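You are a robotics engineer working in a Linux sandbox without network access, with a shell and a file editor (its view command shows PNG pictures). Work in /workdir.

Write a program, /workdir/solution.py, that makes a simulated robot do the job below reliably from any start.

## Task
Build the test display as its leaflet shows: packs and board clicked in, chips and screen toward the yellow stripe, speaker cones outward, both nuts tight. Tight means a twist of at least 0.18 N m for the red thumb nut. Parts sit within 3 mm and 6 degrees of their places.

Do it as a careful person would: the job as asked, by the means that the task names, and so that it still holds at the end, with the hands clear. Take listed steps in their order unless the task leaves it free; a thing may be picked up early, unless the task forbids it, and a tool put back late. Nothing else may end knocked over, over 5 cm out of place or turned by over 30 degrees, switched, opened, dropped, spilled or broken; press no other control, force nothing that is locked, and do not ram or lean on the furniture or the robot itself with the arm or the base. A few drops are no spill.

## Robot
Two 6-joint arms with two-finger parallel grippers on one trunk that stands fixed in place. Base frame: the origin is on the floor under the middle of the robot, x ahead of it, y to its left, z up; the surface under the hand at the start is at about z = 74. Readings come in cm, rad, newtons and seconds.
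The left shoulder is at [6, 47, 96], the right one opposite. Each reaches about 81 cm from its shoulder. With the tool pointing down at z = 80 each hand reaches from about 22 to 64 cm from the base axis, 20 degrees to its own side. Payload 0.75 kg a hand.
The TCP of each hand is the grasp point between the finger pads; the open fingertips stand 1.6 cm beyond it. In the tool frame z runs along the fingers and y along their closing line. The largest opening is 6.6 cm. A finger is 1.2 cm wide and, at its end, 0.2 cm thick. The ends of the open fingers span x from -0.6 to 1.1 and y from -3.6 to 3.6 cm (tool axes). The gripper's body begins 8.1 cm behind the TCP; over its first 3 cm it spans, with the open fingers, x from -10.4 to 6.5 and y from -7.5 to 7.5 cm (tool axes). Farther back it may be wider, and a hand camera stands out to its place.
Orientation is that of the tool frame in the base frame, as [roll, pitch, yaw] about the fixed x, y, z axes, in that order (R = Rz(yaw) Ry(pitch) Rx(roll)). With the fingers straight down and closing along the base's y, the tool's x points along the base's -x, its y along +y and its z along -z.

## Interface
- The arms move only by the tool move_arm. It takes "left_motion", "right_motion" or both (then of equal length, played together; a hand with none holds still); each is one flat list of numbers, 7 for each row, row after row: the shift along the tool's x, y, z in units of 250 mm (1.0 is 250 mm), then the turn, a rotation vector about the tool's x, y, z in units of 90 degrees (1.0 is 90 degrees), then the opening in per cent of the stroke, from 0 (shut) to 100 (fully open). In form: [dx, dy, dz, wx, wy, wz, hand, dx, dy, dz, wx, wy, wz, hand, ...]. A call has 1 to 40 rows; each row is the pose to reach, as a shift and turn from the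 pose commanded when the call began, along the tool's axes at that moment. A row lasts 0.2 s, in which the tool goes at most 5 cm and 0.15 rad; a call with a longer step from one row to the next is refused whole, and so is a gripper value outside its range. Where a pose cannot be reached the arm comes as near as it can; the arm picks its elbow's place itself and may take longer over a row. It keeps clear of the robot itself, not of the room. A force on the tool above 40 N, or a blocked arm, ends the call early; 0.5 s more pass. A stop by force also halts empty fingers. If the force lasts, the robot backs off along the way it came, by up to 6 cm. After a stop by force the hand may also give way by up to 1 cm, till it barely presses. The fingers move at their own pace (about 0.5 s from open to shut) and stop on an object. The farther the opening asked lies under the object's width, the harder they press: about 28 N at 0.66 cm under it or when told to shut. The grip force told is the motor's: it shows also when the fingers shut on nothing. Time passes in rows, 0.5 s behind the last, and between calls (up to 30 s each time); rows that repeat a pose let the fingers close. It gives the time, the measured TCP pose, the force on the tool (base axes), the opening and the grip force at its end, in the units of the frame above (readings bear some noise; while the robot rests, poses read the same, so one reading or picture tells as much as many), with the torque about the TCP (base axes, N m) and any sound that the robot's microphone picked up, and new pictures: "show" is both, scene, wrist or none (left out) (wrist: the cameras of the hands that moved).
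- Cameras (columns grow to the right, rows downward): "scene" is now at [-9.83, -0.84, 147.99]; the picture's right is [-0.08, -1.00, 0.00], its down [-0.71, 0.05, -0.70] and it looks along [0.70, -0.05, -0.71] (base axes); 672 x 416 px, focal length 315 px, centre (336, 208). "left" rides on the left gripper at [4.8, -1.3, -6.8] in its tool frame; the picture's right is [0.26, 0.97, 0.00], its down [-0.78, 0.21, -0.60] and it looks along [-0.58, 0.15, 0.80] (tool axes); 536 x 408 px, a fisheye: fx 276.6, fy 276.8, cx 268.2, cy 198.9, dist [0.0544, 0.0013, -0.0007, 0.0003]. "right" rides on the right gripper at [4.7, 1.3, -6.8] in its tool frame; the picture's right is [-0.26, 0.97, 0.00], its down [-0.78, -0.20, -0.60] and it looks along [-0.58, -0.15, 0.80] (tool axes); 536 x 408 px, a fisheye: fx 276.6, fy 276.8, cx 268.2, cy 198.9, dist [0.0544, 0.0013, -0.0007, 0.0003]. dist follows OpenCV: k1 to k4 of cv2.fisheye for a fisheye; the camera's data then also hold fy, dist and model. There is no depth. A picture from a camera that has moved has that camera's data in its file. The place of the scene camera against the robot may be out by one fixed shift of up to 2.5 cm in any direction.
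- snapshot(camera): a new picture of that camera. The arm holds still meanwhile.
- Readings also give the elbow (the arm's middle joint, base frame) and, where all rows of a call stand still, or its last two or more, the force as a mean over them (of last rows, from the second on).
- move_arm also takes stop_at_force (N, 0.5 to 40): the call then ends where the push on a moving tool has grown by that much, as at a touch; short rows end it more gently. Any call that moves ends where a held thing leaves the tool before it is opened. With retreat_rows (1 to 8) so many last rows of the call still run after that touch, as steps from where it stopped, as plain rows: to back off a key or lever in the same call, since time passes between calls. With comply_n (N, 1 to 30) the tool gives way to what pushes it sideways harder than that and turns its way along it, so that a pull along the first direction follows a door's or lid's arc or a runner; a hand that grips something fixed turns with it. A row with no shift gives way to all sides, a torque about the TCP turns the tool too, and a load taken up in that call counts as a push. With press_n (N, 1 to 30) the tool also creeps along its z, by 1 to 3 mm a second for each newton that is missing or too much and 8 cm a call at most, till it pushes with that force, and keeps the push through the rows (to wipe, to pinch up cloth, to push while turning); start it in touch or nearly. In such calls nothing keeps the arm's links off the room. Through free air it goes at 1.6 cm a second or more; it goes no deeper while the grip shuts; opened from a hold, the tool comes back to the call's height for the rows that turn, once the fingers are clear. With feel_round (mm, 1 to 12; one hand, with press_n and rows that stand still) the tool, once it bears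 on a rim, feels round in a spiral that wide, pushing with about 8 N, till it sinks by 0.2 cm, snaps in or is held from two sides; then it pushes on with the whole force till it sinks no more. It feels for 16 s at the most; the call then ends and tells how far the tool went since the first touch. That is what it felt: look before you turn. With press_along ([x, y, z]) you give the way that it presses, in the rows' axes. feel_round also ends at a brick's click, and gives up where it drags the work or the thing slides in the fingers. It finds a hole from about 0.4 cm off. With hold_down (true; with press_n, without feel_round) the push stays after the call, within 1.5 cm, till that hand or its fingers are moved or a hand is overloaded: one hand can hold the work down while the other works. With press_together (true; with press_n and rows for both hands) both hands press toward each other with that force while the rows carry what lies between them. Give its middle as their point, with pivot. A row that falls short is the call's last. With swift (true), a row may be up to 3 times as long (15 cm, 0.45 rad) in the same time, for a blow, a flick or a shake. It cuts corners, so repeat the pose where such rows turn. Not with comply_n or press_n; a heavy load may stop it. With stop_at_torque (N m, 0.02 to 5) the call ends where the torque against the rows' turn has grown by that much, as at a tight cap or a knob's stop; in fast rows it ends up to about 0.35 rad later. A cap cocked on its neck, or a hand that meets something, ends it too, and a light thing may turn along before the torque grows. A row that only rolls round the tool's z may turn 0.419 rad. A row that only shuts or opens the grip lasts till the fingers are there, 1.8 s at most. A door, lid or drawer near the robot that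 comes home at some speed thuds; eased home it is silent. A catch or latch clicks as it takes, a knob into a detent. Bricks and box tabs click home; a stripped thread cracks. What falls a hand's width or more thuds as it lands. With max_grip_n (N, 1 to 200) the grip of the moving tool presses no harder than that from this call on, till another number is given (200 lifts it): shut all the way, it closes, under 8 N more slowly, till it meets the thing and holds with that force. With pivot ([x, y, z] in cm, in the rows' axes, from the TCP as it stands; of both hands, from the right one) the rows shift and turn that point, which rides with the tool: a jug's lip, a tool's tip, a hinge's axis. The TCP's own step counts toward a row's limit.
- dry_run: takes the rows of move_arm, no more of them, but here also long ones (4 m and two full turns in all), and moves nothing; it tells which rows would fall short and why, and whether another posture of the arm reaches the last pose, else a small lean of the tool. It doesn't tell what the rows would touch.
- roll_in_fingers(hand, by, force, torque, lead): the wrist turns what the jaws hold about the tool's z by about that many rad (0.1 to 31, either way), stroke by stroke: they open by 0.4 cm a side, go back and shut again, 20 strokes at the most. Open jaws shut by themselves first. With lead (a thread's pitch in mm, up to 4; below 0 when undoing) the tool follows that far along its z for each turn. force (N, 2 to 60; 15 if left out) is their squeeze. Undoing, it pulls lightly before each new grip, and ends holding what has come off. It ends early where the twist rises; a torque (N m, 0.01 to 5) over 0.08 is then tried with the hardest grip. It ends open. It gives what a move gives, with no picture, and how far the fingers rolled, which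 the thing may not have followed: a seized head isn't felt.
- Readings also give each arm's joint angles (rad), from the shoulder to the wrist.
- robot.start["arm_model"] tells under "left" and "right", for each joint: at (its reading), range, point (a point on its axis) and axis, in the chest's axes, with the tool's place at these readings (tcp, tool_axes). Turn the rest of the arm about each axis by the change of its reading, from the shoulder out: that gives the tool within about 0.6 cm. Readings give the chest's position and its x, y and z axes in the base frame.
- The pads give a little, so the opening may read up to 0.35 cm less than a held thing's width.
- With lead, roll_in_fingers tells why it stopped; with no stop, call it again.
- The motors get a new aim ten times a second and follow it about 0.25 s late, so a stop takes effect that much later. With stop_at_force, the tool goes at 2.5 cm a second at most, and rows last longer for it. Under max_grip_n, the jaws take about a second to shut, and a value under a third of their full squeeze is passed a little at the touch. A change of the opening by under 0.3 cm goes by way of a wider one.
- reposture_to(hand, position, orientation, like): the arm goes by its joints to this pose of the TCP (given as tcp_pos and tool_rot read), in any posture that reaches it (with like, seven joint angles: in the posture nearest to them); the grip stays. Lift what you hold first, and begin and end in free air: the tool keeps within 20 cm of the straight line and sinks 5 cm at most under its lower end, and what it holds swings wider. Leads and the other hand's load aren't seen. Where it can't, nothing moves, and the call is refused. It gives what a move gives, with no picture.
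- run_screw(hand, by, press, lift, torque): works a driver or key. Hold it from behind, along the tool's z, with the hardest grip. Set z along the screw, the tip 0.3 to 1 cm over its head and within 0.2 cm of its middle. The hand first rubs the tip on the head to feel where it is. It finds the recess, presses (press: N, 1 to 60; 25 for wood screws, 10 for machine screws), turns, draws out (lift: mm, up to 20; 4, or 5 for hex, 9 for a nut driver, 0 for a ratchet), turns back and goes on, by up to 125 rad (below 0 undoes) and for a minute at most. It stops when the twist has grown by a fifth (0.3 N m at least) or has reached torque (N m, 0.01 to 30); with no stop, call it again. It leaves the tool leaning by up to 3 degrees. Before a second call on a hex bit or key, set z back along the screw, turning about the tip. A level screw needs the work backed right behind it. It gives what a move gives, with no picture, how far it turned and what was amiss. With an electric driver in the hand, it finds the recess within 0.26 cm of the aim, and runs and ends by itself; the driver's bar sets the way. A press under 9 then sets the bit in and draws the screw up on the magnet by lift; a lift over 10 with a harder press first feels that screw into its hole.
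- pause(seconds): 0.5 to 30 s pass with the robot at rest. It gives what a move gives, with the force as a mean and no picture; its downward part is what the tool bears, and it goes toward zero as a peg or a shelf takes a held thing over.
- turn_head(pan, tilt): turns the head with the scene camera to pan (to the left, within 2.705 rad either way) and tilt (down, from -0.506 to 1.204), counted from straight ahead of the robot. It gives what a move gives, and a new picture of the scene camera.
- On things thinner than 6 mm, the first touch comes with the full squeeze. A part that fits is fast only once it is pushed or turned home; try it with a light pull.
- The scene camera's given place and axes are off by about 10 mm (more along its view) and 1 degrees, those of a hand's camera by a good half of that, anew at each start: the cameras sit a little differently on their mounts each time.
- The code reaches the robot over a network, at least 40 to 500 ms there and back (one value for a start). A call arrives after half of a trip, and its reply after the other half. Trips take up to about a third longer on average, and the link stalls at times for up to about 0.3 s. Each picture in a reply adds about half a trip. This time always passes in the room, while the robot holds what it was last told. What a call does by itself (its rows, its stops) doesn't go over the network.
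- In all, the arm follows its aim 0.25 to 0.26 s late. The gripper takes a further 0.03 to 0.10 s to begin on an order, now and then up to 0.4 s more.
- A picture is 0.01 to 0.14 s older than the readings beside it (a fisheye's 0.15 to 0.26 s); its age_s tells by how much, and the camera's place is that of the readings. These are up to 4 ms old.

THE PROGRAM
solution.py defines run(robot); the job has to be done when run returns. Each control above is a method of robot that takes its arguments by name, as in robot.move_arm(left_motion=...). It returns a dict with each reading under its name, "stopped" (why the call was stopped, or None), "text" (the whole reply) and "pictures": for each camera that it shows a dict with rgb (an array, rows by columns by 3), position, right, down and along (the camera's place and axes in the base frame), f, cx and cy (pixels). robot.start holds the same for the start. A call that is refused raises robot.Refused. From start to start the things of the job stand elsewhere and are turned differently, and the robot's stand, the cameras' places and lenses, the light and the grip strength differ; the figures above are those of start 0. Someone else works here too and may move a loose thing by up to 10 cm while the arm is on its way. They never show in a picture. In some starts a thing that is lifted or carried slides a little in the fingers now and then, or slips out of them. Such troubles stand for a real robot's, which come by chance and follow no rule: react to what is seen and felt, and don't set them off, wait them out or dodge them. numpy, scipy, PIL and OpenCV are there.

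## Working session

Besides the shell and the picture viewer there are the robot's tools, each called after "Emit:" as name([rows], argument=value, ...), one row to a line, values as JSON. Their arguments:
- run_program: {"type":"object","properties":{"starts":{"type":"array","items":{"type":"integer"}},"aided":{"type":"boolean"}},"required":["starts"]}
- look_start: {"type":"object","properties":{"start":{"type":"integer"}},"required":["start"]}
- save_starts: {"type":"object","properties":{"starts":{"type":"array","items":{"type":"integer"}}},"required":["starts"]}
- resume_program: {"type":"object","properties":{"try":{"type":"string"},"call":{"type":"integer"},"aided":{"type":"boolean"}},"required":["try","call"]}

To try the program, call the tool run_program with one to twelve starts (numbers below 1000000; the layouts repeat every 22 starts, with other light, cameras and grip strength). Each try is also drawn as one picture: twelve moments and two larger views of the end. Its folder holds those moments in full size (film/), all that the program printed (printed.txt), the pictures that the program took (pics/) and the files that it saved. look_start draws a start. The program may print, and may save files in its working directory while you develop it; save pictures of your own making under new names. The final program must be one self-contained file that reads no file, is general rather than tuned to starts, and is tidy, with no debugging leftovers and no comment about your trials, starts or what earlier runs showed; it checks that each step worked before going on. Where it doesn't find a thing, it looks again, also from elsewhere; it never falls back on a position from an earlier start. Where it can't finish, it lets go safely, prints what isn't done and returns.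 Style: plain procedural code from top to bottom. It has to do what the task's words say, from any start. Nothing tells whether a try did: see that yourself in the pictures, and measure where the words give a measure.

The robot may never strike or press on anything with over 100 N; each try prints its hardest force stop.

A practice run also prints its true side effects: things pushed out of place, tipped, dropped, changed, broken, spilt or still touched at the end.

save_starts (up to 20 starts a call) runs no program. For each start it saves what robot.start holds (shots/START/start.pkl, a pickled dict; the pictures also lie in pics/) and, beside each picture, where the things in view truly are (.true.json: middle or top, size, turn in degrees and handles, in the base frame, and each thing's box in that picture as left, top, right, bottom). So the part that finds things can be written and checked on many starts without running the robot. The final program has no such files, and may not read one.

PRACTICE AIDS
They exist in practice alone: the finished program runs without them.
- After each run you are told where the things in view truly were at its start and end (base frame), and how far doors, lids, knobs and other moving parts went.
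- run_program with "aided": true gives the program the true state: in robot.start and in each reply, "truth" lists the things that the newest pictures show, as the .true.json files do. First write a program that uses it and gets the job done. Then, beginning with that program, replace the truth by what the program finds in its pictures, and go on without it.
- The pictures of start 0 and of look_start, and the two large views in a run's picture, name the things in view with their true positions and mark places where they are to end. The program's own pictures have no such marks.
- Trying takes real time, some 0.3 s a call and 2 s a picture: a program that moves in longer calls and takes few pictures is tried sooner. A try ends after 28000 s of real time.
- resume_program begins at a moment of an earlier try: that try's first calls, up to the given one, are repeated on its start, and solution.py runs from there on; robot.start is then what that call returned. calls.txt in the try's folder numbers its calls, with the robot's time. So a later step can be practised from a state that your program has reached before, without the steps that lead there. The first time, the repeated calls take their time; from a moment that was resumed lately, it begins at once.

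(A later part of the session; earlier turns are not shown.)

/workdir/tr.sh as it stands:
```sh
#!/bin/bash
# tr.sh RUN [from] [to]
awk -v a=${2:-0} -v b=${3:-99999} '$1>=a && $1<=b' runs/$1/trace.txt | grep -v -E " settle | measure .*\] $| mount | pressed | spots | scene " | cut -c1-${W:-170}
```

```bash
cd /workdir && cat src/g_motion.py; cat dev/shim.py dev/redo.py
```

```text
# ----------------------------------------------------------------------------------------------
# Motion. Each joint trails its command by a sag and by a play that depends on its last direction
# ----------------------------------------------------------------------------------------------
STIFFNESS = np.array([68.0, 240.0, 230.0, 23.0, 50.0, 10.0])  # N m per rad


def require(condition, trouble):
    if not condition:
        raise RuntimeError(trouble)


def order(job, name, **arguments):
    """Calls the robot and takes over its readings."""
    reply = getattr(job.robot, name)(**arguments)
    job.heard += "".join(line for line in reply["text"].splitlines() if line.startswith("heard"))
    for arm in job.arms.values():
        if arm.name + "_tcp_pos" in reply:
            note_posture(job, arm, inverse(arm.name, read_pose(reply, arm.name)))
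            arm.width = reply[arm.name + "_gripper_width"]
    return reply


def trailing(q, play):
    """How far each joint rests beyond its command."""
    load = 6.35 * np.sin(q[1] + ELBOW_BEND) + 3.85 * np.sin(q[1] + q[2])
    sag = np.array([0, 2.5 * load, 7, 0, 0, 0])
    slack = np.array([0.3 * load, 4.8 + 1.12 * load, 5, 1.8, 1, 2.2])
    return (sag - slack * play) * 1e-3


def follow(job, arm, joints, loads=None, hold=0, **options):
    """Runs through the joint positions, one row each or more; gives the last reply. A stop not asked for is an error.

    With loads (joint torques, one for each position) the tool is meant to bear on something."""
    def command(q):
        return forward(arm.name, q - trailing(q, play))[0]

    play, last = arm.play, arm.aim - arm.load / STIFFNESS
    path = [(command(arm.aim), play, arm.aim, arm.load)]
    for q, load in zip(joints, np.zeros((len(joints), 6)) if loads is None else loads):
        play, last = np.clip(play + (q - last) / 0.0012, -1, 1), q
        start, goal = path[-1][0], command(q + load / STIFFNESS)
        step = gap(start, goal)
        count = int(max(norm(step[:3]) / 4.5, norm(step[3:]) / 0.14)) + 1
        path += [(blend(start, goal, (k + 1) / count), play, q + load / STIFFNESS, load) for k in range(count)]
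    path += path[-1:] * hold
    for first in range(0, len(path) - 1, 40):
        origin, rows = inv(path[first][0]), []
        for T, arm.play, arm.aim, arm.load in path[first + 1:first + 41]:
            rows += [*(origin @ T)[:3, 3] / 25, *rotvec(origin @ T) / (np.pi / 2), arm.opening]
        reply = order(job, "move_arm", **{arm.name + "_motion": [float(v) for v in rows]}, **options)
        if reply["stopped"]:
            arm.play, arm.load = np.zeros(6), np.zeros(6)
            arm.aim = arm.q + trailing(arm.q, arm.play)
            require("the torque grew" in reply["stopped"], f"the {arm.name} arm was stopped: {reply['stopped']}")
            return reply
    if loads is None:
        arm.aim = arm.aim + (arm.q - arm.aim) * np.clip(0.55 + norm(path[-1][2] - path[0][2]) * 2, 0, 1)
    return reply


def line(arm, start, goals, step=1.5):
    """Joint positions along straight lines through the goals."""
    joints = []
    for goal in goals:
        way = gap(start, goal)
        count = int(max(norm(way[:3]) / step, norm(way[3:]) / 0.08)) + 1
        joints += [joints_for(arm, blend(start, goal, (k + 1) / count)) for k in range(count)]
        start = goal
    return joints


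def glide(job, arm, *goals, step=1.5, hold=0):
    return follow(job, arm, line(arm, tool_of(arm), goals, step), hold=hold)


def levers(arm, q, point):
    """How a point that rides with the tool moves with each joint."""
    _, points, axes = forward(arm.name, q + arm.errors[:6])
    return np.vstack([np.cross(axes, point - arm.errors[6:9] - points).T, axes.T])


def load_for(arm, q, point, force):
    return levers(arm, q, point)[:3].T @ force / 100


def fine_step(arm, q, point, move, twist=0.0):
    """A small shift of a point and turn about the vertical, by the joints that have the least play."""
    ways, joints = ([0, 1, 2, 5], [0, 1, 4, 5]) if move[2] else ([0, 1, 5], [0, 4, 5])
    step = np.zeros(6)
    step[joints] = np.linalg.solve(levers(arm, q, point)[np.ix_(ways, joints)], np.r_[move, 0, 0, twist][ways])
    return step


def settle(job, arm, goal, point=PAD, tolerance=0.1, height=0.2, tries=4):
    """Corrects the tool's place till a point of it is near its goal, sideways and in height."""
    for attempt in range(tries + 1):
        T = tool_of(arm)
        off, twist = apply(goal, point) - apply(T, point), gap(T, goal)[3:]
        size = max(norm(off[:2]) / tolerance, abs(off[2]) / height, norm(twist[:2]) / (1.0 * DEG), abs(twist[2]) / (0.5 * DEG))
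        trace("settle", attempt, off * 10, twist / DEG)
        if size < 1 + 0.15 * attempt or attempt == tries:
            return size < 3
        wanted = fine_step(arm, arm.q, apply(T, point), off * [1, 1, abs(off[2]) > 0.7 * height], twist[2])
        if norm(off[:2]) > 0.4 or norm(twist[:2]) > 0.9 * DEG:
            wanted = joints_for(arm, goal) - arm.q
        follow(job, arm, [arm.aim + wanted * 0.45, arm.aim + wanted * 0.9], hold=1)


def way_out(job, arm, q):
    """Joint positions that draw an empty hand back toward its shoulder till it could rise past the other hand."""
    other, T, path = other_arm(job, arm), tool_at(arm, q), [q]
    beside, back = hand_thing(other, tool_of(other), other.width), pose(unit((SHOULDER[arm.name] - T[:3, 3]) * [1, 1, 0]) * 2.5)
    while len(path) < 6 and any(distance_between(hand_thing(arm, shift(z=z) @ T, 6.6), beside) < 2.5 for z in range(0, 17, 4)):
        T = back @ T
        if arm.held or room_for(job, hand_thing(arm, T, 6.6)) < 2:
            break
        path.append(joints_for(arm, T))
    return path


def climb(arm, path, height):
    """Goes on from joint positions by raising the tool straight up, or by the shoulder alone where the arm gets too long."""
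    path, steps = list(path), int(np.ceil(height / 2.5))
    for _ in range(steps):
        higher = joints_for(arm, shift(z=height / steps) @ tool_at(arm, path[-1]))
        path.append(higher if higher[2] - ELBOW_BEND > 0.3 and higher[4] > 0.3 else path[-1] - np.eye(6)[1] * height / steps / 60)
    return path


def travel_path(job, arm, q):
    """A path by the joints, begun and ended as high up as it takes to clear the things."""
    def room(joints):
        T = tool_at(arm, joints)
        bodies = [hand_thing(arm, T, width)] + ([thing("part", arm.held.shape, T @ arm.grip)] if arm.held else [])
        return min(room_for(job, body, far=2.0, arm=arm) for body in bodies)

    width, best = max(arm.width, arm.opening * 0.066), (-np.inf, None)
    needed, ends = min(room(arm.q), room(q), 1.8) - 0.05, [way_out(job, arm, end) for end in (arm.q, q)]
    for level, least in ((0, 0), (85, 1), (89, 2), (93, 3), (97, 5), (101, 8), (106, 12)):
        up, down = (climb(arm, end, max(level - tool_at(arm, end[0])[2, 3], least)) for end in ends)
        span = gap(tool_at(arm, up[-1]), tool_at(arm, down[-1]))
        share = np.linspace(0, 1, int(max(norm(span[:3]) / 3.2, np.abs(down[-1] - up[-1]).max() / 0.11)) + 4)
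        across_top = [up[-1] + (down[-1] - up[-1]) * s for s in share - np.sin(2 * np.pi * share) / (2 * np.pi) * 0.6]
        spare = min(map(room, across_top))
        best = max(best, (spare, up[1:] + across_top + down[-2::-1]), key=lambda b: b[0])
        if spare >= (1.75 if least else needed) and (least or needed > 1.2 or norm(span[:3]) < 3):
            break
    return best[1]


def travel(job, arm, goal, opening=None):
    if opening is not None:
        arm.opening = opening
    return follow(job, arm, travel_path(job, arm, joints_for(arm, goal)), hold=1)


def set_fingers(job, arm, width, rows=3, **options):
    arm.opening = float(np.clip(width / 0.066, 0, 100))
    return order(job, "move_arm", **{arm.name + "_motion": [0, 0, 0, 0, 0, 0, arm.opening] * rows}, **options)


# ======================= DEV SHIM =======================
import os, pickle, time, json, sys
np.set_printoptions(precision=2, suppress=True, linewidth=220)
DEV = Record(calls=0, clock=0.0, shown=0, t0=time.time(), pic=None, start=int(os.getcwd().split('start')[-1].split('_')[0]) if 'start' in os.getcwd() else -1, quiet=False, truth={})
LIMIT = 2400
def fmt(a):
    if isinstance(a, (float, np.floating)): return '%.2f' % a
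    if isinstance(a, np.ndarray): return '[' + ' '.join('%.2f' % x if abs(x) < 10 else '%.1f' % x for x in a.ravel()) + ']'
    return str(a)
def trace(*a):
    with open('trace.txt', 'a') as f: print('%d %.0fs' % (DEV.calls, DEV.clock), *[fmt(x) for x in a], file=f)
def show(job, view, wanted, result):
    if DEV.quiet: return
    os.makedirs('fits', exist_ok=True); DEV.shown += 1
    m = getattr(result, 'marks', None); px = np.zeros((0, 2)); q = np.zeros(0)
    if m is not None:
        F = np.array([i.T for i in wanted])[m.owner]; px = project(view, np.einsum('nij,nj->ni', F[:, :3, :3], m.local) + F[:, :3, 3]); q = result.quality
    name = 'fits/%04d_%04d_%s.pkl' % (DEV.calls, DEV.shown, wanted[0].name)
    pickle.dump(dict(px=px.astype(np.float32), q=q.astype(np.float32), score=result.score, count=result.count, T=view.T, pic=getattr(view, 'file', None), centre=project(view, apply(wanted[0].T, wanted[0].shape.middle)),
                     wanted=[(t.name, t.T) for t in wanted], arm=getattr(getattr(view, 'arm', None), 'name', 'scene'), widths={h: a.width for h, a in job.arms.items()}), open(name, 'wb'))
_make_view = make_view
def make_view(picture):
    view = _make_view(picture); view.file = picture.get('file'); return view
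def _wrap(robot):
    def method(name):
        def go(**kw):
            if DEV.clock > LIMIT: raise TimeoutError('dev limit')
            reply = getattr(robot, name)(**kw)
            DEV.calls += 1; DEV.clock = reply.get('clock', DEV.clock)
            for cam, p in reply.get('pictures', {}).items():
                os.makedirs('fits', exist_ok=True); p['file'] = os.path.abspath('fits/pic_%04d_%s.pkl' % (DEV.calls, cam)); pickle.dump(p, open(p['file'], 'wb'))
            if 'truth' in reply: DEV.truth = reply['truth']
            odd = {k: v for k, v in kw.items() if not k.endswith('_motion')}
            with open('log.txt', 'a') as f: f.write('#%d %s %s rows=%s\n%s\n' % (DEV.calls, name, odd, [len(v) // 7 for k, v in kw.items() if k.endswith('_motion')], reply['text']))
            if reply.get('stopped'): trace('STOPPED', reply['stopped'])
            for l in reply['text'].splitlines():
                if 'heard' in l or 'out of reach' in l: trace(l[:30], l[-90:] if len(l) > 120 else l[30:])
            return reply
        return go
    return Record(start=robot.start, Refused=robot.Refused, **{n: method(n) for n in 'move_arm snapshot dry_run roll_in_fingers reposture_to pause turn_head'.split()})
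def Corner(job, arm, seat, foot, corner):
    part = arm.held
    return ' '.join(fmt(x) for x in (off_seat(part, job.base.T @ seat, foot) * 10 * np.r_[corner, 1] - [0, 0, KINDS[part.name].drop * 10], gap(job.base.T @ seat, part.T)[3:] / DEG, arm.width))
def dump_job(job, path):
    robot, job.robot = job.robot, None; keep = [(t, t.shape) for t in job.things if t.name in SHAPES]
    for a in job.arms.values(): a.lens.rgb = np.broadcast_to(np.uint8(0), a.lens.rgb.shape[:2] + (1,)); a.lens.light = None
    for t, _ in keep: t.shape = None
    pickle.dump((job, DEV.calls), open(path, 'wb')); job.robot = robot
    for t, s in keep: t.shape = s
_take_view = take_view
def take_view(job, arm):
    view = _take_view(job, arm); dump_job(job, 'fits/job_%04d.pkl' % DEV.calls); return view
def checkpoint(job, label):
    dump_job(job, 'state_%04d.pkl' % DEV.calls)
def restore(path, robot):
    job, DEV.calls = pickle.load(open(path, 'rb')); job.robot = robot
    for t in job.things: t.shape = SHAPES.get(t.name, t.shape)
    return job
NAMES = {'screen panel': 'screen', 'back wall': 'wall', 'display lid': 'lid', 'slotted post': 'post', 'speaker plate': 'speaker', 'driver board': 'board', 'battery pack': 'pack', 'red thumb nut': 'nut', 'display base': 'base', 'post board': 'tray', 'panel rack': 'rack'}
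def true_things(tr):
    out = []
    for x in tr:
        n = NAMES.get(x['name'])
        if n:
            c = x['centre']; T = pose([c[0], c[1], c[2] - x['size'][2] / 2 if n not in ('tray', 'rack', 'base') else 74], rot(EZ * (x['yaw'] + 90) * DEG))
            out.append(thing(n, SHAPES[n], T @ (shift(x=-.32) if n == 'speaker' else shift(x=.1) if n == 'board' else np.eye(4)))); out[-1].tilt = x['tilt']
    return out
def seed(s):
    import glob
    tr = []
    for f in glob.glob(f'/workdir/shots/{s % 22}/**/*.true.json', recursive=True):
        for x in json.load(open(f))['things']:
            if not any(x['name'] == y['name'] and x['centre'] == y['centre'] for y in tr): tr.append(x)
    T = true_things(tr); get = lambda n: [t for t in T if t.name == n]
    def add(n, P): T.append(thing(n, SHAPES[n], pose(np.r_[P[:2, 3], 74], P[:3, :3]))); T[-1].tilt = 0
    if not get('base'): add('base', pose({8: (40.5, .5, 74), 21: (40.5, 10.5, 74)}[s % 22]))
    if not get('rack'): add('rack', get('screen')[0].T @ shift(10.5))
    if not get('tray'): add('tray', pose(np.mean([t.T[:3, 3] for t in get('post')], 0), get('post')[0].T[:3, :3]) @ shift(-7.75))
    return T
exec(open('/workdir/dev/lib.py').read())
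import sys,re
def show(*a): pass
LOG=[]
def trace(*a): LOG.append(a)
def job_at(run,call):
    job,_=pickle.load(open(f'/workdir/runs/{run}/fits/job_{call:04d}.pkl','rb'))
    for t in job.things: t.shape=SHAPES[t.name]
    return job
def view_at(job,run,call):
    f=glob.glob(f'/workdir/runs/{run}/fits/pic_{call:04d}_*')[0]; v=make_view(pickle.load(open(f,'rb')))
    v.arm=job.arms[f.split('_')[-1][:-4]]; place_view(job,v); return v
def lines(run): return open(f'/workdir/runs/{run}/trace.txt').read().splitlines()
```

```bash
cd /workdir && cat fv.py | head -40; ls runs/018_start48/fits | grep -E "pic_05(0[5-9]|1|2|3[01])"; python3 fv.py -n 018_start48 3 1.0 0 507 509 521 523 525 531
```

```text
#!/usr/bin/env python3
"""fv.py RUN cols scale crop(0|px) sel...   sel = call number or glob on the fit's name; -n no marks"""
import sys,glob,pickle,cv2,numpy as np,os
args=[a for a in sys.argv[1:] if a!='-n']; marks='-n' not in sys.argv
run,cols,scale,crop=args[0],int(args[1]),float(args[2]),int(args[3]); ims=[]
for sel in args[4:]:
    if ':' in sel: run,sel=sel.split(':')
    d0=sorted(glob.glob(f'/workdir/runs/{run}*'))[0] if not os.path.isdir(f'/workdir/runs/{run}') else f'/workdir/runs/{run}'
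    if sel[0]=='p': files=sorted(glob.glob(f'{d0}/fits/pic_{int(sel[1:]):04d}_*'))
    else:
        n,_,k=sel.partition('_'); files=sorted(glob.glob(f'{d0}/fits/{int(n):04d}_*{k}*.pkl' if n.isdigit() else f'{d0}/fits/[0-9]*{sel}*.pkl'))
        if n.isdigit(): files=files[-1:]
    for f in files:
        d=pickle.load(open(f,'rb')); p=d if 'rgb' in d else pickle.load(open(d['pic'],'rb'))
        im=cv2.resize((255*(p['rgb']/255)**.75).astype(np.uint8)[...,::-1],None,fx=scale,fy=scale,interpolation=cv2.INTER_CUBIC if scale>=1 else cv2.INTER_AREA)
        if marks:
            for px,q in zip(d.get('px',[]),d.get('q',[])): cv2.circle(im,tuple(int(x) for x in np.rint(((px+.5)*scale-.5)*16)),int(16*.4*min(scale,2.2)),(0,255,0) if q>.4 else (255,0,255),-1,cv2.LINE_AA,4)
        if crop: im=cv2.getRectSubPix(im,(crop,crop),tuple(float(round(x*scale)) for x in d.get('centre',(268,150))))
        if p.get('dist') is not None: im=cv2.rotate(im,cv2.ROTATE_180)
        l=os.path.basename(d0)[4:].replace('start','s')+' '+os.path.basename(f)[:-4]+(' %.2f %d'%(d['score'],d['count']) if 'score' in d else '')
        cv2.putText(im,l,(4,14),0,.45,(0,0,0),3); cv2.putText(im,l,(4,14),0,.45,(0,255,255),1); ims.append(im)
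h=max(i.shape[0] for i in ims); w=max(i.shape[1] for i in ims)
ims=[cv2.copyMakeBorder(i,0,h-i.shape[0],0,w-i.shape[1],0) for i in ims]
while len(ims)%cols: ims.append(ims[0]*0)
cv2.imwrite('/workdir/v/m.png',np.vstack([np.hstack(ims[i:i+cols]) for i in range(0,len(ims),cols)])); print(len(ims),'tiles')
pic_0507_left.pkl
pic_0509_left.pkl
pic_0521_left.pkl
pic_0523_left.pkl
pic_0525_left.pkl
pic_0527_scene.pkl
pic_0529_right.pkl
pic_0531_right.pkl
6 tiles
```

View /workdir/v/m.png

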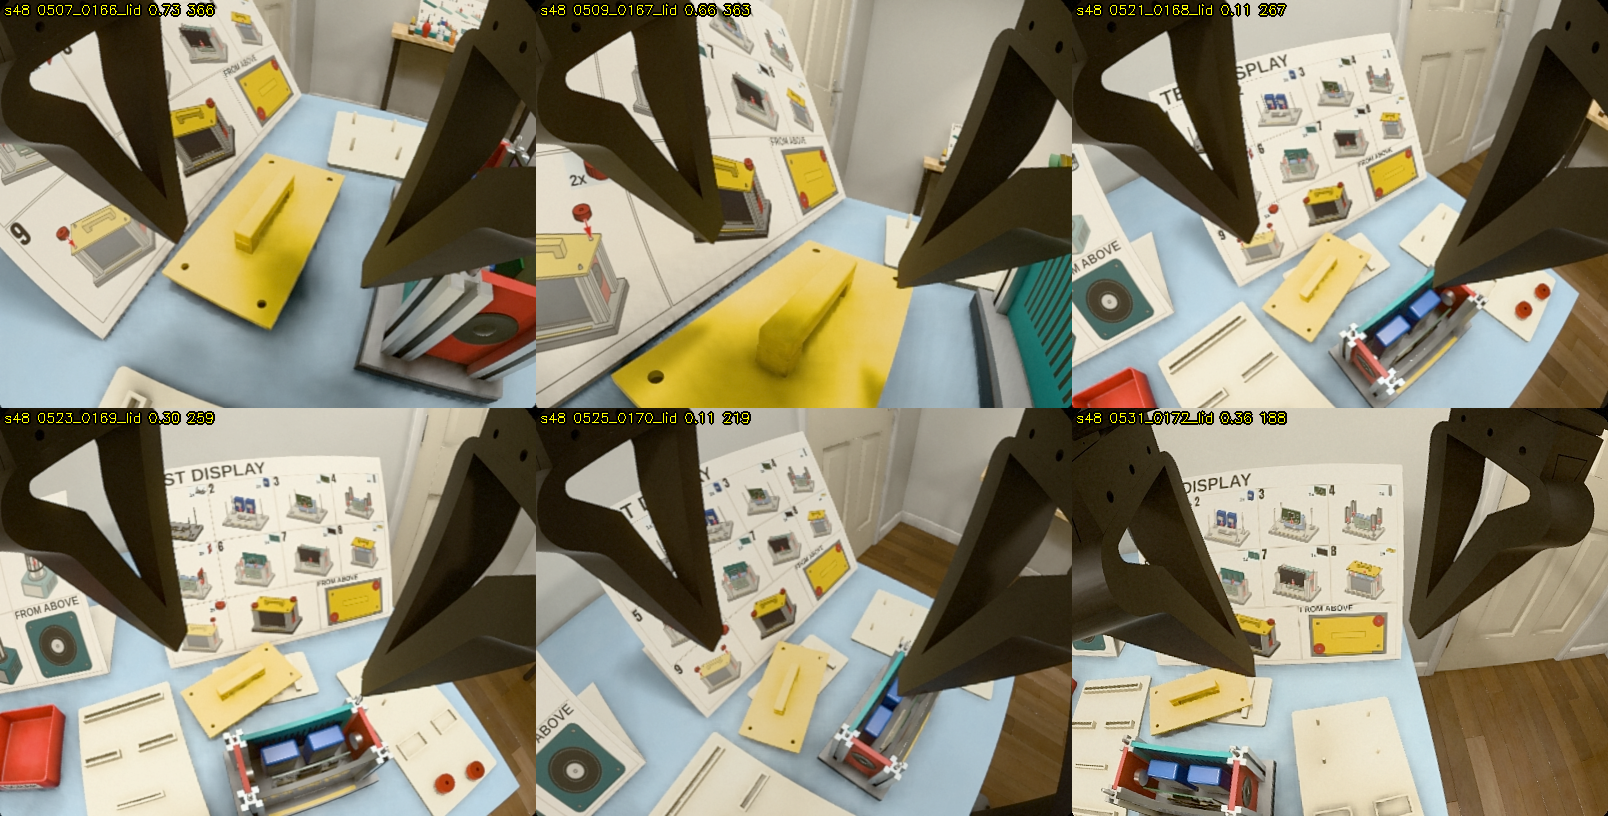

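```bash
cd /workdir && for d in runs/01[78]_start*; do grep -H "left the tool" $d/trace.txt | grep STOPPED | cut -c1-140; done; awk '/^#513 /,/^#518 /' runs/018_start48/log.txt | grep -v -E "^right_|joint|elbow|chest|head" | cut -c1-200
```

```text
runs/017_start37/trace.txt:136 321s STOPPED stopped in row 8 (right hand): the held thing left the tool; the commanded pose is now the measu
runs/018_start47/trace.txt:70 176s STOPPED stopped in row 7 (right hand): the held thing left the tool; the commanded pose is now the measur
runs/018_start48/trace.txt:515 1077s STOPPED stopped in row 9 (left hand): the held thing left the tool; the commanded pose is now the measu
runs/018_start49/trace.txt:93 228s STOPPED stopped in row 1 (right hand): the held thing left the tool; the commanded pose is now the measur
#513 move_arm {} rows=[4]
clock: 1073.0
left_tcp_pos: [59.81, 8.5, 77.81]
left_tool_rot: [3.077, 0.606, 1.723]
left_ft_force: [-5.2, 3.9, 3.8]
left_mean force: [-7.02, 4.17, 3.3]
left_torque: [0.01, 0.27, -0.11]
left_gripper_width: 1.35
left_grip_force: 23.8
#514 move_arm {} rows=[4]
clock: 1074.5
left_tcp_pos: [59.7, 8.62, 79.46]
left_tool_rot: [3.086, 0.597, 1.728]
left_ft_force: [6.4, -3.3, -7.1]
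left_torque: [-0.14, -0.16, 0.12]
left_gripper_width: 1.35
left_grip_force: 24.2
#515 move_arm {} rows=[16]
clock: 1076.9
left_tcp_pos: [58.6, 8.06, 89.9]
left_tool_rot: [3.068, 0.605, 1.691]
left_ft_force: [-16.7, 8.9, -1.3]
left_torque: [-0.15, -0.15, 0.09]
left_gripper_width: 0.0
left_grip_force: 19.3
stopped in row 9 (left hand): the held thing left the tool; the commanded pose is now the measured one
#516 move_arm {} rows=[3]
clock: 1078.7
left_tcp_pos: [58.78, 8.22, 89.93]
left_tool_rot: [3.069, 0.602, 1.7]
left_ft_force: [-11.6, 6.5, 1.4]
left_mean force: [-14.01, 7.81, -0.12]
left_torque: [-0.09, 0.03, 0.02]
left_gripper_width: 2.2
left_grip_force: 0.0
#517 move_arm {} rows=[3]
clock: 1080.0
left_tcp_pos: [59.15, 8.22, 92.25]
left_tool_rot: [3.053, 0.611, 1.697]
left_ft_force: [0.5, -0.3, -6.0]
left_torque: [-0.17, -0.14, 0.11]
left_gripper_width: 2.2
left_grip_force: 0.0
#518 move_arm {} rows=[3]
```

```bash
cd /workdir && for r in 018_start47 018_start49; do n=$(grep -m1 "STOPPED" runs/$r/trace.txt | cut -d' ' -f1); echo == $r; ./tr.sh $r $((n-12)) $((n+40)) | head -32; done
```

```text
== 018_start47
60 148s RELEASED True [-0.06 -0.55 0.63 -0.38 -0.56 0.04] base [41.6 -8.53] 0.91
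61 153s CHECKPOINT left pack real 288 cpu 35 rss ['191684']
61 153s plan pack 24.12 [('right', 90, 3.8, 1.4, 0.0), ('right', 58, 3.8, 0.3, 0.0), ('right', 0, 2.0, 0.0, 0)]
61 153s MOVE right pack pack right 90 False
68 173s gripped 3.72 [-0.91 -0.16 -1.10 -0.11 -0.15 -0.17]
69 174s lifted 3.72
70 176s STOPPED stopped in row 7 (right hand): the held thing left the tool; the commanded pose is now the measured one
72 179s TROUBLE the right arm was stopped: stopped in row 7 (right hand): the held thing left the tool; the commanded pose is now the measured one
74 181s FIND AGAIN pack
83 200s loose pack 0.71 100.09 [36.8 -21.9 75.5] 89.46 -170.10
83 200s plan pack 19.65 [('right', 90, 3.8, 1.4, 0.0), ('right', 58, 3.8, 0.3, 0.0), ('right', 0, 2.0, 0.0, 0)]
83 200s MOVE right pack pack right 90 False
91 227s gripped 3.72 [0.50 -0.70 -0.39 0.07 0.04 -0.09]
92 228s lifted 3.72
97 241s hover 0 [0.18 -0.36 -0.55] grip [0.68 0.04 -0.23 -0.01 -0.92 0.02]
99 244s set down [0.01 -1.19 1.72] [0.21 0.15 -0.06]
103 248s RELEASED True [0.59 2.26 -1.26 0.58 0.39 -0.32] base [41.5 -8.61] 1.08
104 253s plan pack 14.43 [('right', 58, 3.8, 0.3, 0.0), ('right', 0, 2.0, 0.0, 0)]
104 253s MOVE right pack pack right 58 False
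== 018_start49
82 200s RELEASED True [-0.11 0.87 -0.91 0.13 0.06 -0.09] base [40.9 0.76] 0.14
83 205s plan pack 4.63 [('right', 0, 2.0, 0.0, 0)]
83 205s MOVE right pack pack right 0 True
90 218s gripped 1.93 [-0.43 -0.18 -0.10 0.39 -0.01 0.09]
91 220s lifted 1.93
93 228s STOPPED stopped in row 1 (right hand): the held thing left the tool; the commanded pose is now the measured one
95 232s TROUBLE the left arm was stopped: stopped in row 1 (right hand): the held thing left the tool; the commanded pose is now the measured one
97 234s FIND AGAIN pack
105 250s loose pack 0.77 72.36 [40.1 -2.62 77.9] 61.63 -144.74
105 250s plan pack 10.72 [('right', -42, 3.8, 0.3, 0.0), ('right', 0, 2.0, 0.0, 0)]
105 250s MOVE right pack pack right -42 False
112 268s gripped 3.73 [0.97 -0.09 -0.09 -0.09 0.40 -0.26]
113 270s lifted 3.73
118 284s measure base right 0.58 39 [0.20 -0.07 -0.09 0.01 -0.01 -0.01] UNSEEN
118 284s hover 0 [-0.10 1.05 -0.68] grip [0.51 -0.02 -0.00 0.02 -0.23 0.01]
120 288s set down [1.43 -2.05 -0.75] [-0.51 -0.07 -0.25]
124 293s RELEASED True [-1.09 -1.40 -1.54 -1.34 -1.02 -0.11] base [41.0 0.81] 0.20
125 299s plan pack 4.59 [('right', 0, 2.0, 0.0, 0)]
125 299s MOVE right pack pack right 0 True
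133 313s gripped 1.93 [-0.77 -0.43 -1.77 0.16 -0.32 -0.44]
```

```bash
cd /workdir && ls runs/018_start24 | head -20; for d in runs/018_start*; do echo "== $d $(grep -m1 'RELEASED' $d/trace.txt | sed 's/.*base/base/')"; awk '/CHECKPOINT surveyed/{exit} / loose /{print "   ", $4,$5,$7,$8,$9,$10,$11}' $d/trace.txt; done; for d in runs/01[78]_start*; do awk '/MOVE lid/{f=1; m=$0} f&&/gripped/{print m, "|", $0; exit}' $d/trace.txt | cut -c1-120; done
```

```text
calls.txt
film
film.png
fits
log.txt
pics
printed.txt
solution.py
state_0036.pkl
state_0065.pkl
state_0090.pkl
state_0119.pkl
state_0165.pkl
state_0193.pkl
state_0222.pkl
state_0251.pkl
state_0280.pkl
state_0317.pkl
state_0343.pkl
state_0381.pkl
== runs/018_start24 base [40.6 0.75] 0.04
    pack 0.62 [45.8 -15.6 77.8] 1.68 -175.88
    pack 0.61 [46.5 -22.8 77.8] 2.83 5.98
    nut 1.09 [39.4 -23.3 75.3] 4.65 84.45
    nut 1.06 [39.0 -15.1 75.3] 6.27 155.43
== runs/018_start41 base [40.8 0.04] -0.25
    pack 0.72 [45.0 -15.3 77.8] 3.77 170.58
    pack 0.58 [48.7 -13.8 77.7] 7.11 174.33
    nut 1.03 [38.9 -20.3 75.3] 2.00 -10.06
    nut 0.98 [41.1 -15.5 75.3] 0.69 24.02
== runs/018_start43 base [41.3 11.0] -0.45
    pack 0.64 [40.6 -3.84 78.0] 2.39 -179.07
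    pack 0.69 [38.5 -11.4 77.8] 3.04 -176.66
    nut 1.04 [31.4 -11.9 75.3] 2.36 -9.36
    nut 1.00 [32.0 -5.23 75.2] 2.72 -11.80
== runs/018_start44 base [40.7 9.76] -0.11
    pack 0.75 [40.2 -5.80 77.8] 2.59 172.56
    pack 0.76 [39.4 -13.1 77.7] 1.24 173.90
    nut 1.05 [32.4 -14.4 75.2] 6.03 -121.62
    nut 0.98 [30.8 -6.72 75.3] 2.25 -60.89
== runs/018_start45 base [41.2 0.34] 0.02
    pack 0.68 [45.2 -17.0 77.9] 1.42 178.39
    pack 0.66 [45.5 -24.2 77.8] 1.59 1.52
    nut 1.10 [40.0 -26.4 75.3] 2.12 -68.35
    nut 1.08 [39.0 -19.4 75.3] 2.27 151.03
== runs/018_start47 base [41.6 -8.53] 0.91
    pack 0.69 [37.7 -21.7 75.5] 92.33 -172.83
    pack 0.62 [44.7 -32.1 77.8] 3.45 -174.86
    nut 1.12 [37.4 -25.1 75.3] 7.89 -79.14
    nut 1.10 [37.7 -32.3 75.3] 4.83 -61.73
== runs/018_start48 base [46.4 5.61] -0.44
    pack 0.70 [43.9 -10.2 77.8] 3.13 8.00
    pack 0.62 [48.1 -11.9 77.8] 4.22 -164.03
    nut 1.04 [36.9 -11.2 75.2] 4.61 70.55
    nut 1.04 [35.9 -16.8 75.3] 3.19 -152.48
== runs/018_start49 base [40.9 0.78] -0.08
    pack 0.68 [46.3 -22.4 77.8] 1.62 15.22
    pack 0.61 [41.4 -15.3 77.8] 1.05 3.59
    nut 1.04 [34.4 -16.2 75.3] 0.82 127.89
    nut 0.84 [42.3 -23.4 75.3] 47.96 60.48
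== runs/018_start57 base [35.2 -4.48] 0.46
    pack 0.72 [30.0 -23.8 75.6] 90.86 146.93
    pack 0.66 [36.4 -19.3 78.0] 2.14 173.72
    nut 1.04 [38.9 -28.2 75.4] 3.14 -97.90
    nut 0.99 [29.3 -19.0 75.4] 2.08 114.73
== runs/018_start58 base [35.4 5.43] 0.34
    pack 0.80 [43.7 -18.1 77.6] 40.62 -12.47
    pack 0.69 [40.2 -11.6 77.7] 3.73 -1.47
    nut 1.06 [32.9 -18.6 75.4] 2.03 -0.88
    nut 1.05 [32.5 -13.6 75.3] 1.31 18.75
== runs/018_start60 base [46.4 -10.8] 0.45
    pack 0.62 [45.5 -34.4 78.0] 0.83 175.52
    pack 0.62 [42.4 -28.4 78.5] 2.15 61.78
    nut 1.06 [40.2 -34.4 75.3] 6.04 -115.88
    nut 1.03 [36.8 -28.6 75.4] 2.58 65.62
384 787s MOVE lid lid left -35 True | 392 808s gripped 1.30 [-0.10 0.26 -0.08 0.08 -0.13 -0.27]
428 885s MOVE lid lid left 28 True | 436 902s gripped 1.30 [-0.26 0.06 -0.54 -0.02 -0.13 0.12]
415 837s MOVE lid lid right -28 True | 425 862s gripped 1.32 [-0.25 -0.33 -0.32 0.07 -0.06 -0.28]
408 782s MOVE lid lid left -21 True | 418 804s gripped 1.36 [0.08 -0.08 -0.27 -0.12 -0.09 0.09]
419 824s MOVE lid lid right 21 True | 427 840s gripped 1.29 [-0.16 -1.11 -2.88 0.41 0.02 0.01]
375 775s MOVE lid lid right 35 True | 384 794s gripped 1.33 [1.16 -0.17 -0.72 -0.11 0.11 -0.14]
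451 980s MOVE lid lid left 21 True | 460 1000s gripped 1.29 [-0.88 -0.32 -0.64 0.24 0.11 0.04]
438 920s MOVE lid lid left 35 True | 449 939s gripped 1.31 [-0.28 0.77 -1.15 -0.35 -0.11 0.30]
383 824s MOVE lid lid right 14 True | 391 842s gripped 1.31 [-0.18 -0.39 -0.37 0.20 0.12 -0.09]
410 922s MOVE lid lid right 0 True | 418 940s gripped 1.30 [-0.51 -0.89 -1.36 0.55 -0.42 -0.30]
394 900s MOVE lid lid right 28 True | 403 924s gripped 1.33 [-0.01 1.49 -1.67 -0.09 0.34 0.44]
381 883s MOVE lid lid left -35 True | 389 904s gripped 1.33 [1.60 -0.44 -0.34 0.05 0.05 0.15]
406 894s MOVE lid lid right -35 True | 414 918s gripped 1.35 [-0.08 -1.03 0.77 0.23 0.11 0.15]
406 975s MOVE lid lid left 7 True | 413 988s gripped 1.33 [-0.09 0.58 -1.14 -0.19 0.39 0.10]
428 868s MOVE lid lid left 21 True | 435 879s gripped 1.32 [0.07 -0.36 -0.14 0.21 0.15 0.05]
361 784s MOVE lid lid right -28 True | 373 813s gripped 1.30 [-0.59 -1.32 0.42 0.41 -0.30 -0.20]
512 1026s MOVE lid lid right 14 True | 524 1048s gripped 1.29 [-1.39 1.19 -0.66 0.20 -0.30 -0.31]
505 1060s MOVE lid lid left 35 True | 513 1073s gripped 1.35 [0.77 -0.23 -0.64 0.15 0.23 -0.03]
410 871s MOVE lid lid left -35 True | 419 891s gripped 1.31 [0.02 1.02 -1.07 -0.02 -0.40 0.30]
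412 900s MOVE lid lid right 21 True | 420 919s gripped 1.29 [-0.73 0.15 -0.77 0.04 -0.00 -0.15]
419 855s MOVE lid lid left 21 True | 429 869s gripped 1.31 [0.77 -0.79 1.43 0.14 0.38 -0.09]
494 1095s MOVE lid lid right -28 True | 501 1113s gripped 1.30 [0.03 -0.90 -0.53 0.27 -0.33 0.13]
```

```bash
cd /workdir && grep -l "left the tool" runs/*/trace.txt runs/*/log.txt runs/*/printed.txt 2>/dev/null | cut -d/ -f2 | sort -u; echo; ls runs | tr '\n' ' '; echo; echo "large in-hand changes:"; for d in runs/01[2378]_start*; do awk -v d=$d '/ MOVE /{m=$4" "$5} / hover [0-9]/{s=$0; sub(/.*grip \[/,"",s); sub(/\].*/,"",s); split(s,a," "); if (a[1]^2+a[3]^2>9 || a[5]^2>16) print d, $1, m, s}' $d/trace.txt; done
```

```text
017_start37
018_start47
018_start48
018_start49

003_start0 004_start0 005_start1 005_start11 005_start2 006_start12 006_start14 006_start17 006_start18 006_start3 007_start1 007_start2 008_start1 008_start2 009_start1 009_start2 009_start3 009_start4 010_start1 010_start10 010_start2 010_start4 011_start1 011_start11 011_start2 011_start9 012_start22 012_start23 012_start25 012_start33 012_start36 013_start22 013_start23 013_start25 013_start26 013_start33 013_start35 013_start36 013_start38 014_start33 015_start33 016_start33 017_start27 017_start28 017_start29 017_start30 017_start31 017_start32 017_start34 017_start37 017_start39 017_start40 017_start42 018_start24 018_start41 018_start43 018_start44 018_start45 018_start47 018_start48 018_start49 018_start57 018_start58 018_start60 
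large in-hand changes:
runs/012_start22 67 left pack 2.64 0.04 -3.69 -0.04 0.63 -0.00
runs/012_start22 81 left pack 2.57 0.03 -3.08 -0.03 0.47 -0.01
runs/012_start22 95 left pack 1.86 0.02 -2.46 -0.02 0.41 -0.01
runs/012_start22 125 left pack 2.17 0.01 -2.46 -0.00 0.63 -0.01
runs/012_start22 186 left pack 2.73 0.05 -4.67 -0.04 0.49 -0.01
runs/012_start22 201 left pack 2.30 0.03 -2.74 -0.03 0.58 -0.01
runs/012_start22 217 left pack 2.92 0.03 -2.77 -0.03 0.60 -0.01
runs/012_start22 232 left pack 1.88 0.02 -2.38 -0.01 0.65 -0.00
runs/012_start22 294 left pack 3.72 0.03 -0.01 -0.03 3.24 -0.00
runs/012_start23 50 left pack 2.13 -0.03 -2.15 0.04 1.08 -0.01
runs/012_start23 105 left pack 4.09 0.10 -1.07 -0.14 5.29 0.02
runs/012_start23 124 left pack 3.24 0.08 -1.65 -0.11 4.71 0.02
runs/012_start23 355 right pack -0.14 -0.02 -8.15 -0.04 0.18 -0.03
runs/012_start33 224 right pack -0.94 -0.02 3.83 0.03 -0.65 -0.00
runs/012_start33 335 right pack -0.57 -0.05 -4.41 0.05 -0.96 0.00
runs/012_start36 50 left pack 1.45 -0.04 -3.00 0.04 1.21 -0.01
runs/012_start36 93 left pack 2.11 -0.03 -3.48 0.03 1.40 -0.00
runs/012_start36 161 right pack 3.09 -0.09 -1.88 0.09 4.09 -0.02
runs/013_start22 388 screen screen 1.57 0.23 -3.05 -0.17 -0.76 0.05
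runs/013_start22 399 screen screen -3.48 0.06 -0.67 -0.04 -2.83 0.02
runs/013_start22 424 screen screen -5.59 0.05 -2.24 -0.03 -5.15 0.01
runs/013_start22 441 screen screen -11.0 0.05 -3.42 -0.03 -10.4 -0.00
runs/013_start22 454 screen screen -7.71 0.03 -3.72 -0.02 -7.87 -0.01
runs/013_start22 466 screen screen -7.04 0.02 -4.93 -0.01 -8.29 -0.01
runs/013_start22 487 screen screen -2.78 -0.07 2.34 0.08 -0.34 -0.02
runs/013_start22 512 screen screen 1.24 0.18 -2.81 -0.13 -0.92 0.04
runs/013_start22 523 screen screen -6.62 0.06 -1.32 -0.04 -6.00 0.02
runs/013_start22 534 screen screen -7.27 0.02 -1.67 -0.01 -6.74 -0.01
runs/013_start22 561 screen screen -10.7 0.03 -3.56 -0.02 -9.68 -0.00
runs/013_start22 574 screen screen -7.08 0.03 -3.88 -0.02 -7.52 -0.00
runs/013_start22 586 screen screen -6.08 -0.02 -4.05 0.03 -6.98 -0.01
runs/013_start22 605 screen screen -3.63 -0.06 1.40 0.09 -0.89 -0.03
runs/013_start22 638 screen screen -6.62 0.06 -1.30 -0.04 -6.07 0.01
runs/013_start22 650 screen screen -6.49 0.03 -1.85 -0.02 -5.99 -0.00
runs/013_start22 662 screen screen -6.87 0.05 -3.07 -0.03 -6.32 0.00
runs/013_start22 674 screen screen -6.81 0.02 -3.31 -0.01 -6.98 -0.00
runs/013_start22 686 screen screen -7.21 0.05 -5.33 -0.03 -7.95 -0.02
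runs/013_start22 717 screen screen -4.18 0.01 -5.28 0.01 -3.58 -0.03
runs/013_start23 51 left pack 3.20 0.06 -1.68 -0.07 1.80 -0.00
runs/013_start23 341 screen screen -0.45 0.06 -3.81 -0.04 0.24 0.01
runs/013_start23 450 screen screen -1.95 -0.01 2.58 0.01 -1.75 -0.00
runs/013_start23 475 screen screen -1.20 0.07 -4.37 -0.04 0.27 0.02
runs/013_start25 78 right pack -2.44 -0.04 1.77 0.01 -3.11 0.00
runs/013_start25 435 screen screen -1.59 0.01 -2.74 -0.01 1.04 0.01
runs/013_start26 238 driver board 1.83 -0.02 3.11 0.01 1.43 -0.00
runs/013_start26 253 driver board -2.74 0.09 -2.67 -0.09 -2.56 0.01
runs/013_start33 51 left pack 1.19 0.07 -3.29 -0.07 -0.13 -0.01
runs/013_start33 114 driver board 1.46 -0.16 4.93 0.14 0.45 -0.01
runs/013_start35 134 right pack 2.69 0.02 -2.43 -0.01 3.57 -0.00
runs/013_start35 453 screen screen 6.73 0.11 -0.93 -0.08 5.83 0.04
runs/013_start36 51 left pack 2.80 -0.04 -3.74 0.06 1.18 -0.01
runs/013_start36 237 front left -2.31 0.01 -2.86 -0.00 0.02 0.01
runs/013_start36 417 screen screen -5.66 0.10 -0.97 -0.07 -5.34 0.01
runs/017_start27 52 left pack -1.25 0.06 -3.10 -0.03 -2.19 0.01
runs/017_start27 246 front right -3.81 -0.14 1.69 0.12 -2.40 0.00
runs/017_start28 103 right pack 2.05 0.08 -2.38 -0.09 1.26 0.02
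runs/017_start29 106 right pack -2.70 -0.03 -2.49 0.02 -3.04 0.03
runs/017_start30 51 left pack 3.31 -0.03 -2.84 0.07 2.06 -0.01
runs/017_start31 66 left pack 0.38 -0.04 -3.29 0.04 -1.11 -0.02
runs/017_start31 219 back right -3.18 -0.08 -0.60 0.04 -0.83 0.02
runs/017_start32 52 left pack 3.65 0.03 -2.66 -0.02 2.22 -0.00
runs/017_start34 50 left pack 3.26 -0.00 -2.49 0.02 2.35 -0.01
runs/017_start34 254 back right -3.70 -0.05 -0.46 0.01 -0.78 0.01
runs/017_start37 77 right pack -2.74 -0.02 1.44 0.02 -1.11 0.00
runs/017_start37 161 right pack 1.78 -0.03 -3.65 0.03 0.49 -0.00
runs/017_start37 455 lid lid 3.22 0.06 2.84 -0.03 0.08 0.16
runs/017_start37 589 front left 0.24 -0.02 3.21 -0.01 1.30 0.00
runs/017_start39 49 left pack 3.17 0.04 -0.73 -0.03 3.91 0.00
runs/017_start40 51 left pack 2.95 -0.03 -1.12 0.04 1.04 -0.00
runs/017_start40 128 right pack 3.11 0.03 -2.23 -0.04 4.90 0.02
runs/017_start40 310 right speaker 1.05 -0.08 5.86 0.05 -0.65 -0.02
runs/017_start40 369 back wall -3.61 -0.22 5.52 0.33 -0.39 -0.08
runs/017_start40 533 back right -2.10 -0.08 2.92 0.01 -0.93 0.00
runs/017_start42 49 left pack 3.35 0.01 -2.61 -0.01 2.21 -0.01
runs/018_start24 104 driver board 0.96 -0.21 3.58 0.18 0.02 -0.02
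runs/018_start24 237 front right -4.06 -0.22 0.16 0.18 -2.25 -0.01
runs/018_start24 366 screen screen -6.89 -0.24 0.40 0.19 -5.47 0.01
runs/018_start41 337 left speaker 0.78 -0.08 5.49 0.06 0.04 0.01
runs/018_start41 393 screen screen -0.16 -0.32 4.82 0.24 -0.09 -0.06
runs/018_start44 161 back left -1.08 -0.01 -4.62 -0.01 -0.03 0.00
runs/018_start44 312 right speaker 5.17 -0.08 8.58 0.05 2.66 0.01
runs/018_start44 323 right speaker -6.35 -0.13 1.00 0.09 -4.43 0.01
runs/018_start45 523 back right -0.06 0.02 4.98 0.03 -0.41 0.00
runs/018_start47 142 right pack 1.40 -0.13 -2.90 0.15 -0.24 -0.02
runs/018_start47 254 back right -4.08 -0.00 0.09 -0.02 -1.07 0.02
runs/018_start47 344 right speaker 6.78 -0.06 7.88 0.04 2.31 -0.00
runs/018_start47 375 right speaker 0.79 0.14 3.97 -0.11 0.21 -0.01
runs/018_start47 429 left speaker 2.16 -0.09 3.29 0.07 -0.38 -0.01
runs/018_start47 497 screen screen 3.54 -0.27 0.70 0.17 2.06 -0.10
runs/018_start47 649 back right -1.79 0.03 4.72 -0.03 1.24 -0.00
runs/018_start48 233 back right 5.97 -0.01 -2.44 0.03 -0.22 0.01
runs/018_start49 75 right pack 1.12 0.01 2.94 -0.01 1.83 0.00
runs/018_start49 283 front right -0.20 -0.08 15.2 0.07 2.16 0.00
runs/018_start57 98 right pack 2.80 0.09 -2.53 -0.09 4.58 0.04
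runs/018_start58 317 right speaker -3.78 -0.07 -0.30 0.05 -3.28 0.00
runs/018_start58 377 back wall -0.46 0.12 4.70 -0.04 0.78 -0.14
runs/018_start60 249 back right 0.28 0.01 3.13 -0.01 0.35 0.00
```

```bash
cd /workdir && for r in 24 44 49 58; do n=$(grep -m1 "TROUBLE the nut is not" runs/018_start$r/trace.txt | cut -d' ' -f1); echo == $r; awk -v a=$((n-9)) -v b=$((n+12)) '$1>=a && $1<=b' runs/018_start$r/trace.txt | grep -v settle | cut -c1-150; done
```

```text
== 24
403 932s measure base right 0.68 648 [-1.04 -0.06 -0.11 0.06 0.02 0.18] 
403 932s measure lid right 0.63 326 [-0.46 0.35 -0.16 0.20 -0.68 0.08] 
404 932s measure base left 0.51 29 [-0.20 0.46 -0.00 0.03 0.01 -0.06] UNSEEN
404 932s measure lid left 0.75 233 [-0.07 0.70 0.01 0.09 1.57 -0.34] 
404 932s RELEASED True [0.46 0.48 0.00 0.16 0.49 -0.31] base [40.6 0.72] 0.04
405 937s CHECKPOINT lid real 1335 cpu 56 rss ['190816']
405 937s plan nut 15.86 [('right', 0, 2.5, 0.0, 0.0), ('left', 0, 2.5, 0.0, 0)]
405 937s plan nut 13.17 [('right', 0, 2.5, 0.0, 0.0), ('left', 0, 2.5, 0.0, 0)]
405 937s MOVE front left nut nut right 0 False
408 951s measure nut right 0.74 53 [-2.38 -1.17 -0.19 1.57 -0.24 -0.01] 
410 955s measure nut right 0.04 103 [0.22 2.08 0.32 0.86 -0.09 -0.02] UNSEEN
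410 955s TROUBLE the nut is not where it was
412 960s FIND AGAIN nut
420 976s loose nut 1.02 23.51 [39.6 -18.0 75.3] 2.39 82.45
420 976s plan nut 15.77 [('right', 0, 2.5, 0.0, 0.0), ('left', 0, 2.5, 0.0, 0)]
420 976s plan nut 15.76 [('right', 0, 2.5, 0.0, 0.0), ('left', 0, 2.5, 0.0, 0)]
420 976s MOVE front left nut nut right 0 False
422 991s measure nut right 0.82 55 [-0.56 -0.86 -0.12 0.44 0.18 -0.00] 
== 44
563 1228s measure base left 0.81 254 [0.70 -0.58 -0.31 0.00 0.01 -0.04] 
563 1228s measure nut left 0.96 31 [-0.86 -1.22 -0.36 0.14 -0.33 -0.00] 
564 1228s measure base right 0.52 191 [-0.17 0.67 0.49 -0.01 -0.07 -0.13] 
564 1228s measure nut right 0.94 91 [1.05 -0.07 -0.40 -0.00 0.12 0.00] 
564 1228s RELEASED True [0.22 -1.62 -1.18 0.15 -0.32 0.17] base [40.8 9.79] -0.19
565 1233s plan nut 6.21 [('left', 0, 2.5, 0.0, 0)]
565 1233s MOVE back right nut nut left 0 True
568 1242s measure nut left 0.97 57 [-0.28 -1.38 0.11 0.10 0.39 0.00] 
570 1246s measure nut left 0.00 102 [0.05 -0.06 -0.02 -0.01 0.02 0.00] UNSEEN
570 1246s TROUBLE the nut is not where it was
572 1251s FIND AGAIN nut
580 1263s loose nut 1.08 23.46 [29.2 9.24 74.8] 5.67 -111.12
580 1263s plan nut 6.72 [('left', 0, 2.5, 0.0, 0)]
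580 1263s MOVE back right nut nut left 0 True
582 1269s measure nut left 0.98 55 [1.13 0.29 0.01 -0.13 0.09 0.00] 
== 49
458 976s measure base right 0.63 723 [0.39 -0.05 -0.10 0.07 0.02 -0.19] 
458 976s measure nut right 0.88 55 [-3.11 -0.62 0.31 0.32 -0.15 0.11] 
458 976s RELEASED True [-2.89 -0.38 -0.20 0.29 -0.23 0.09] base [41.1 0.80] 0.10
460 981s measure base right 0.61 546 [0.86 0.44 0.17 0.16 0.08 0.10] 
460 981s measure nut right 0.85 49 [-2.90 -0.48 -0.52 0.44 -0.09 0.11] 
460 981s RELEASED True [-2.91 -0.31 -0.64 0.36 -0.12 -0.00] base [41.1 0.81] 0.14
460 981s plan nut 10.78 [('right', 0, 2.5, 0.0, 0.0), ('left', 0, 2.5, 0.0, 0)]
460 981s plan nut 4.16 [('left', 0, 2.5, 0.0, 0)]
460 981s MOVE front left nut nut left 0 True
463 994s measure nut left 0.94 57 [-0.35 0.65 0.92 -0.24 -0.13 -0.00] 
465 998s measure nut left 0.01 97 [0.17 0.12 0.05 0.08 -0.14 -0.00] UNSEEN
465 998s TROUBLE the nut is not where it was
467 1003s FIND AGAIN nut
476 1021s loose nut 0.91 22.84 [28.3 5.99 74.7] 2.81 -2.51
476 1021s plan nut 11.28 [('right', 0, 2.5, 0.0, 0.0), ('left', 0, 2.5, 0.0, 0)]
476 1021s plan nut 4.05 [('left', 0, 2.5, 0.0, 0)]
476 1021s MOVE front left nut nut left 0 True
== 58
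440 889s measure base right 0.69 565 [-0.19 0.11 0.07 -0.02 0.01 0.05] 
440 889s measure lid right 0.78 267 [-0.30 -0.20 -0.42 0.31 -0.00 0.21] 
441 889s measure base left 0.72 12 [-0.35 -0.32 0.18 -0.02 0.01 -0.07] UNSEEN
441 889s measure lid left 0.80 215 [0.17 -0.20 0.37 -0.45 -0.34 -0.36] 
441 889s RELEASED True [-0.13 -0.42 -0.28 -0.06 -0.31 -0.25] base [35.3 5.47] 0.46
442 894s CHECKPOINT lid real 1379 cpu 59 rss ['192268']
442 894s plan nut 8.79 [('right', -14, 2.5, 0.0, 0.0), ('left', 0, 2.5, 0.0, 0)]
442 894s plan nut 15.65 [('right', 0, 2.5, 0.0, 0.0), ('left', 0, 2.5, 0.0, 0)]
442 894s MOVE front left nut nut right -14 False
445 909s measure nut right 0.74 56 [-3.59 -0.46 0.15 1.13 -0.28 -0.02] 
447 912s measure nut right 0.01 92 [0.07 -0.31 0.04 -0.14 -0.08 0.00] UNSEEN
447 912s TROUBLE the nut is not where it was
449 917s FIND AGAIN nut
457 930s loose nut 0.98 23.50 [35.6 -17.9 75.3] 1.90 55.67
457 930s plan nut 15.50 [('right', 0, 2.5, 0.0, 0.0), ('left', 0, 2.5, 0.0, 0)]
457 930s plan nut 8.48 [('right', 0, 2.5, 0.0, 0.0), ('left', 0, 2.5, 0.0, 0)]
457 930s MOVE front left nut nut right 0 False
459 944s measure nut right 0.78 58 [-1.17 -0.78 0.07 1.39 -0.18 -0.01] 
```

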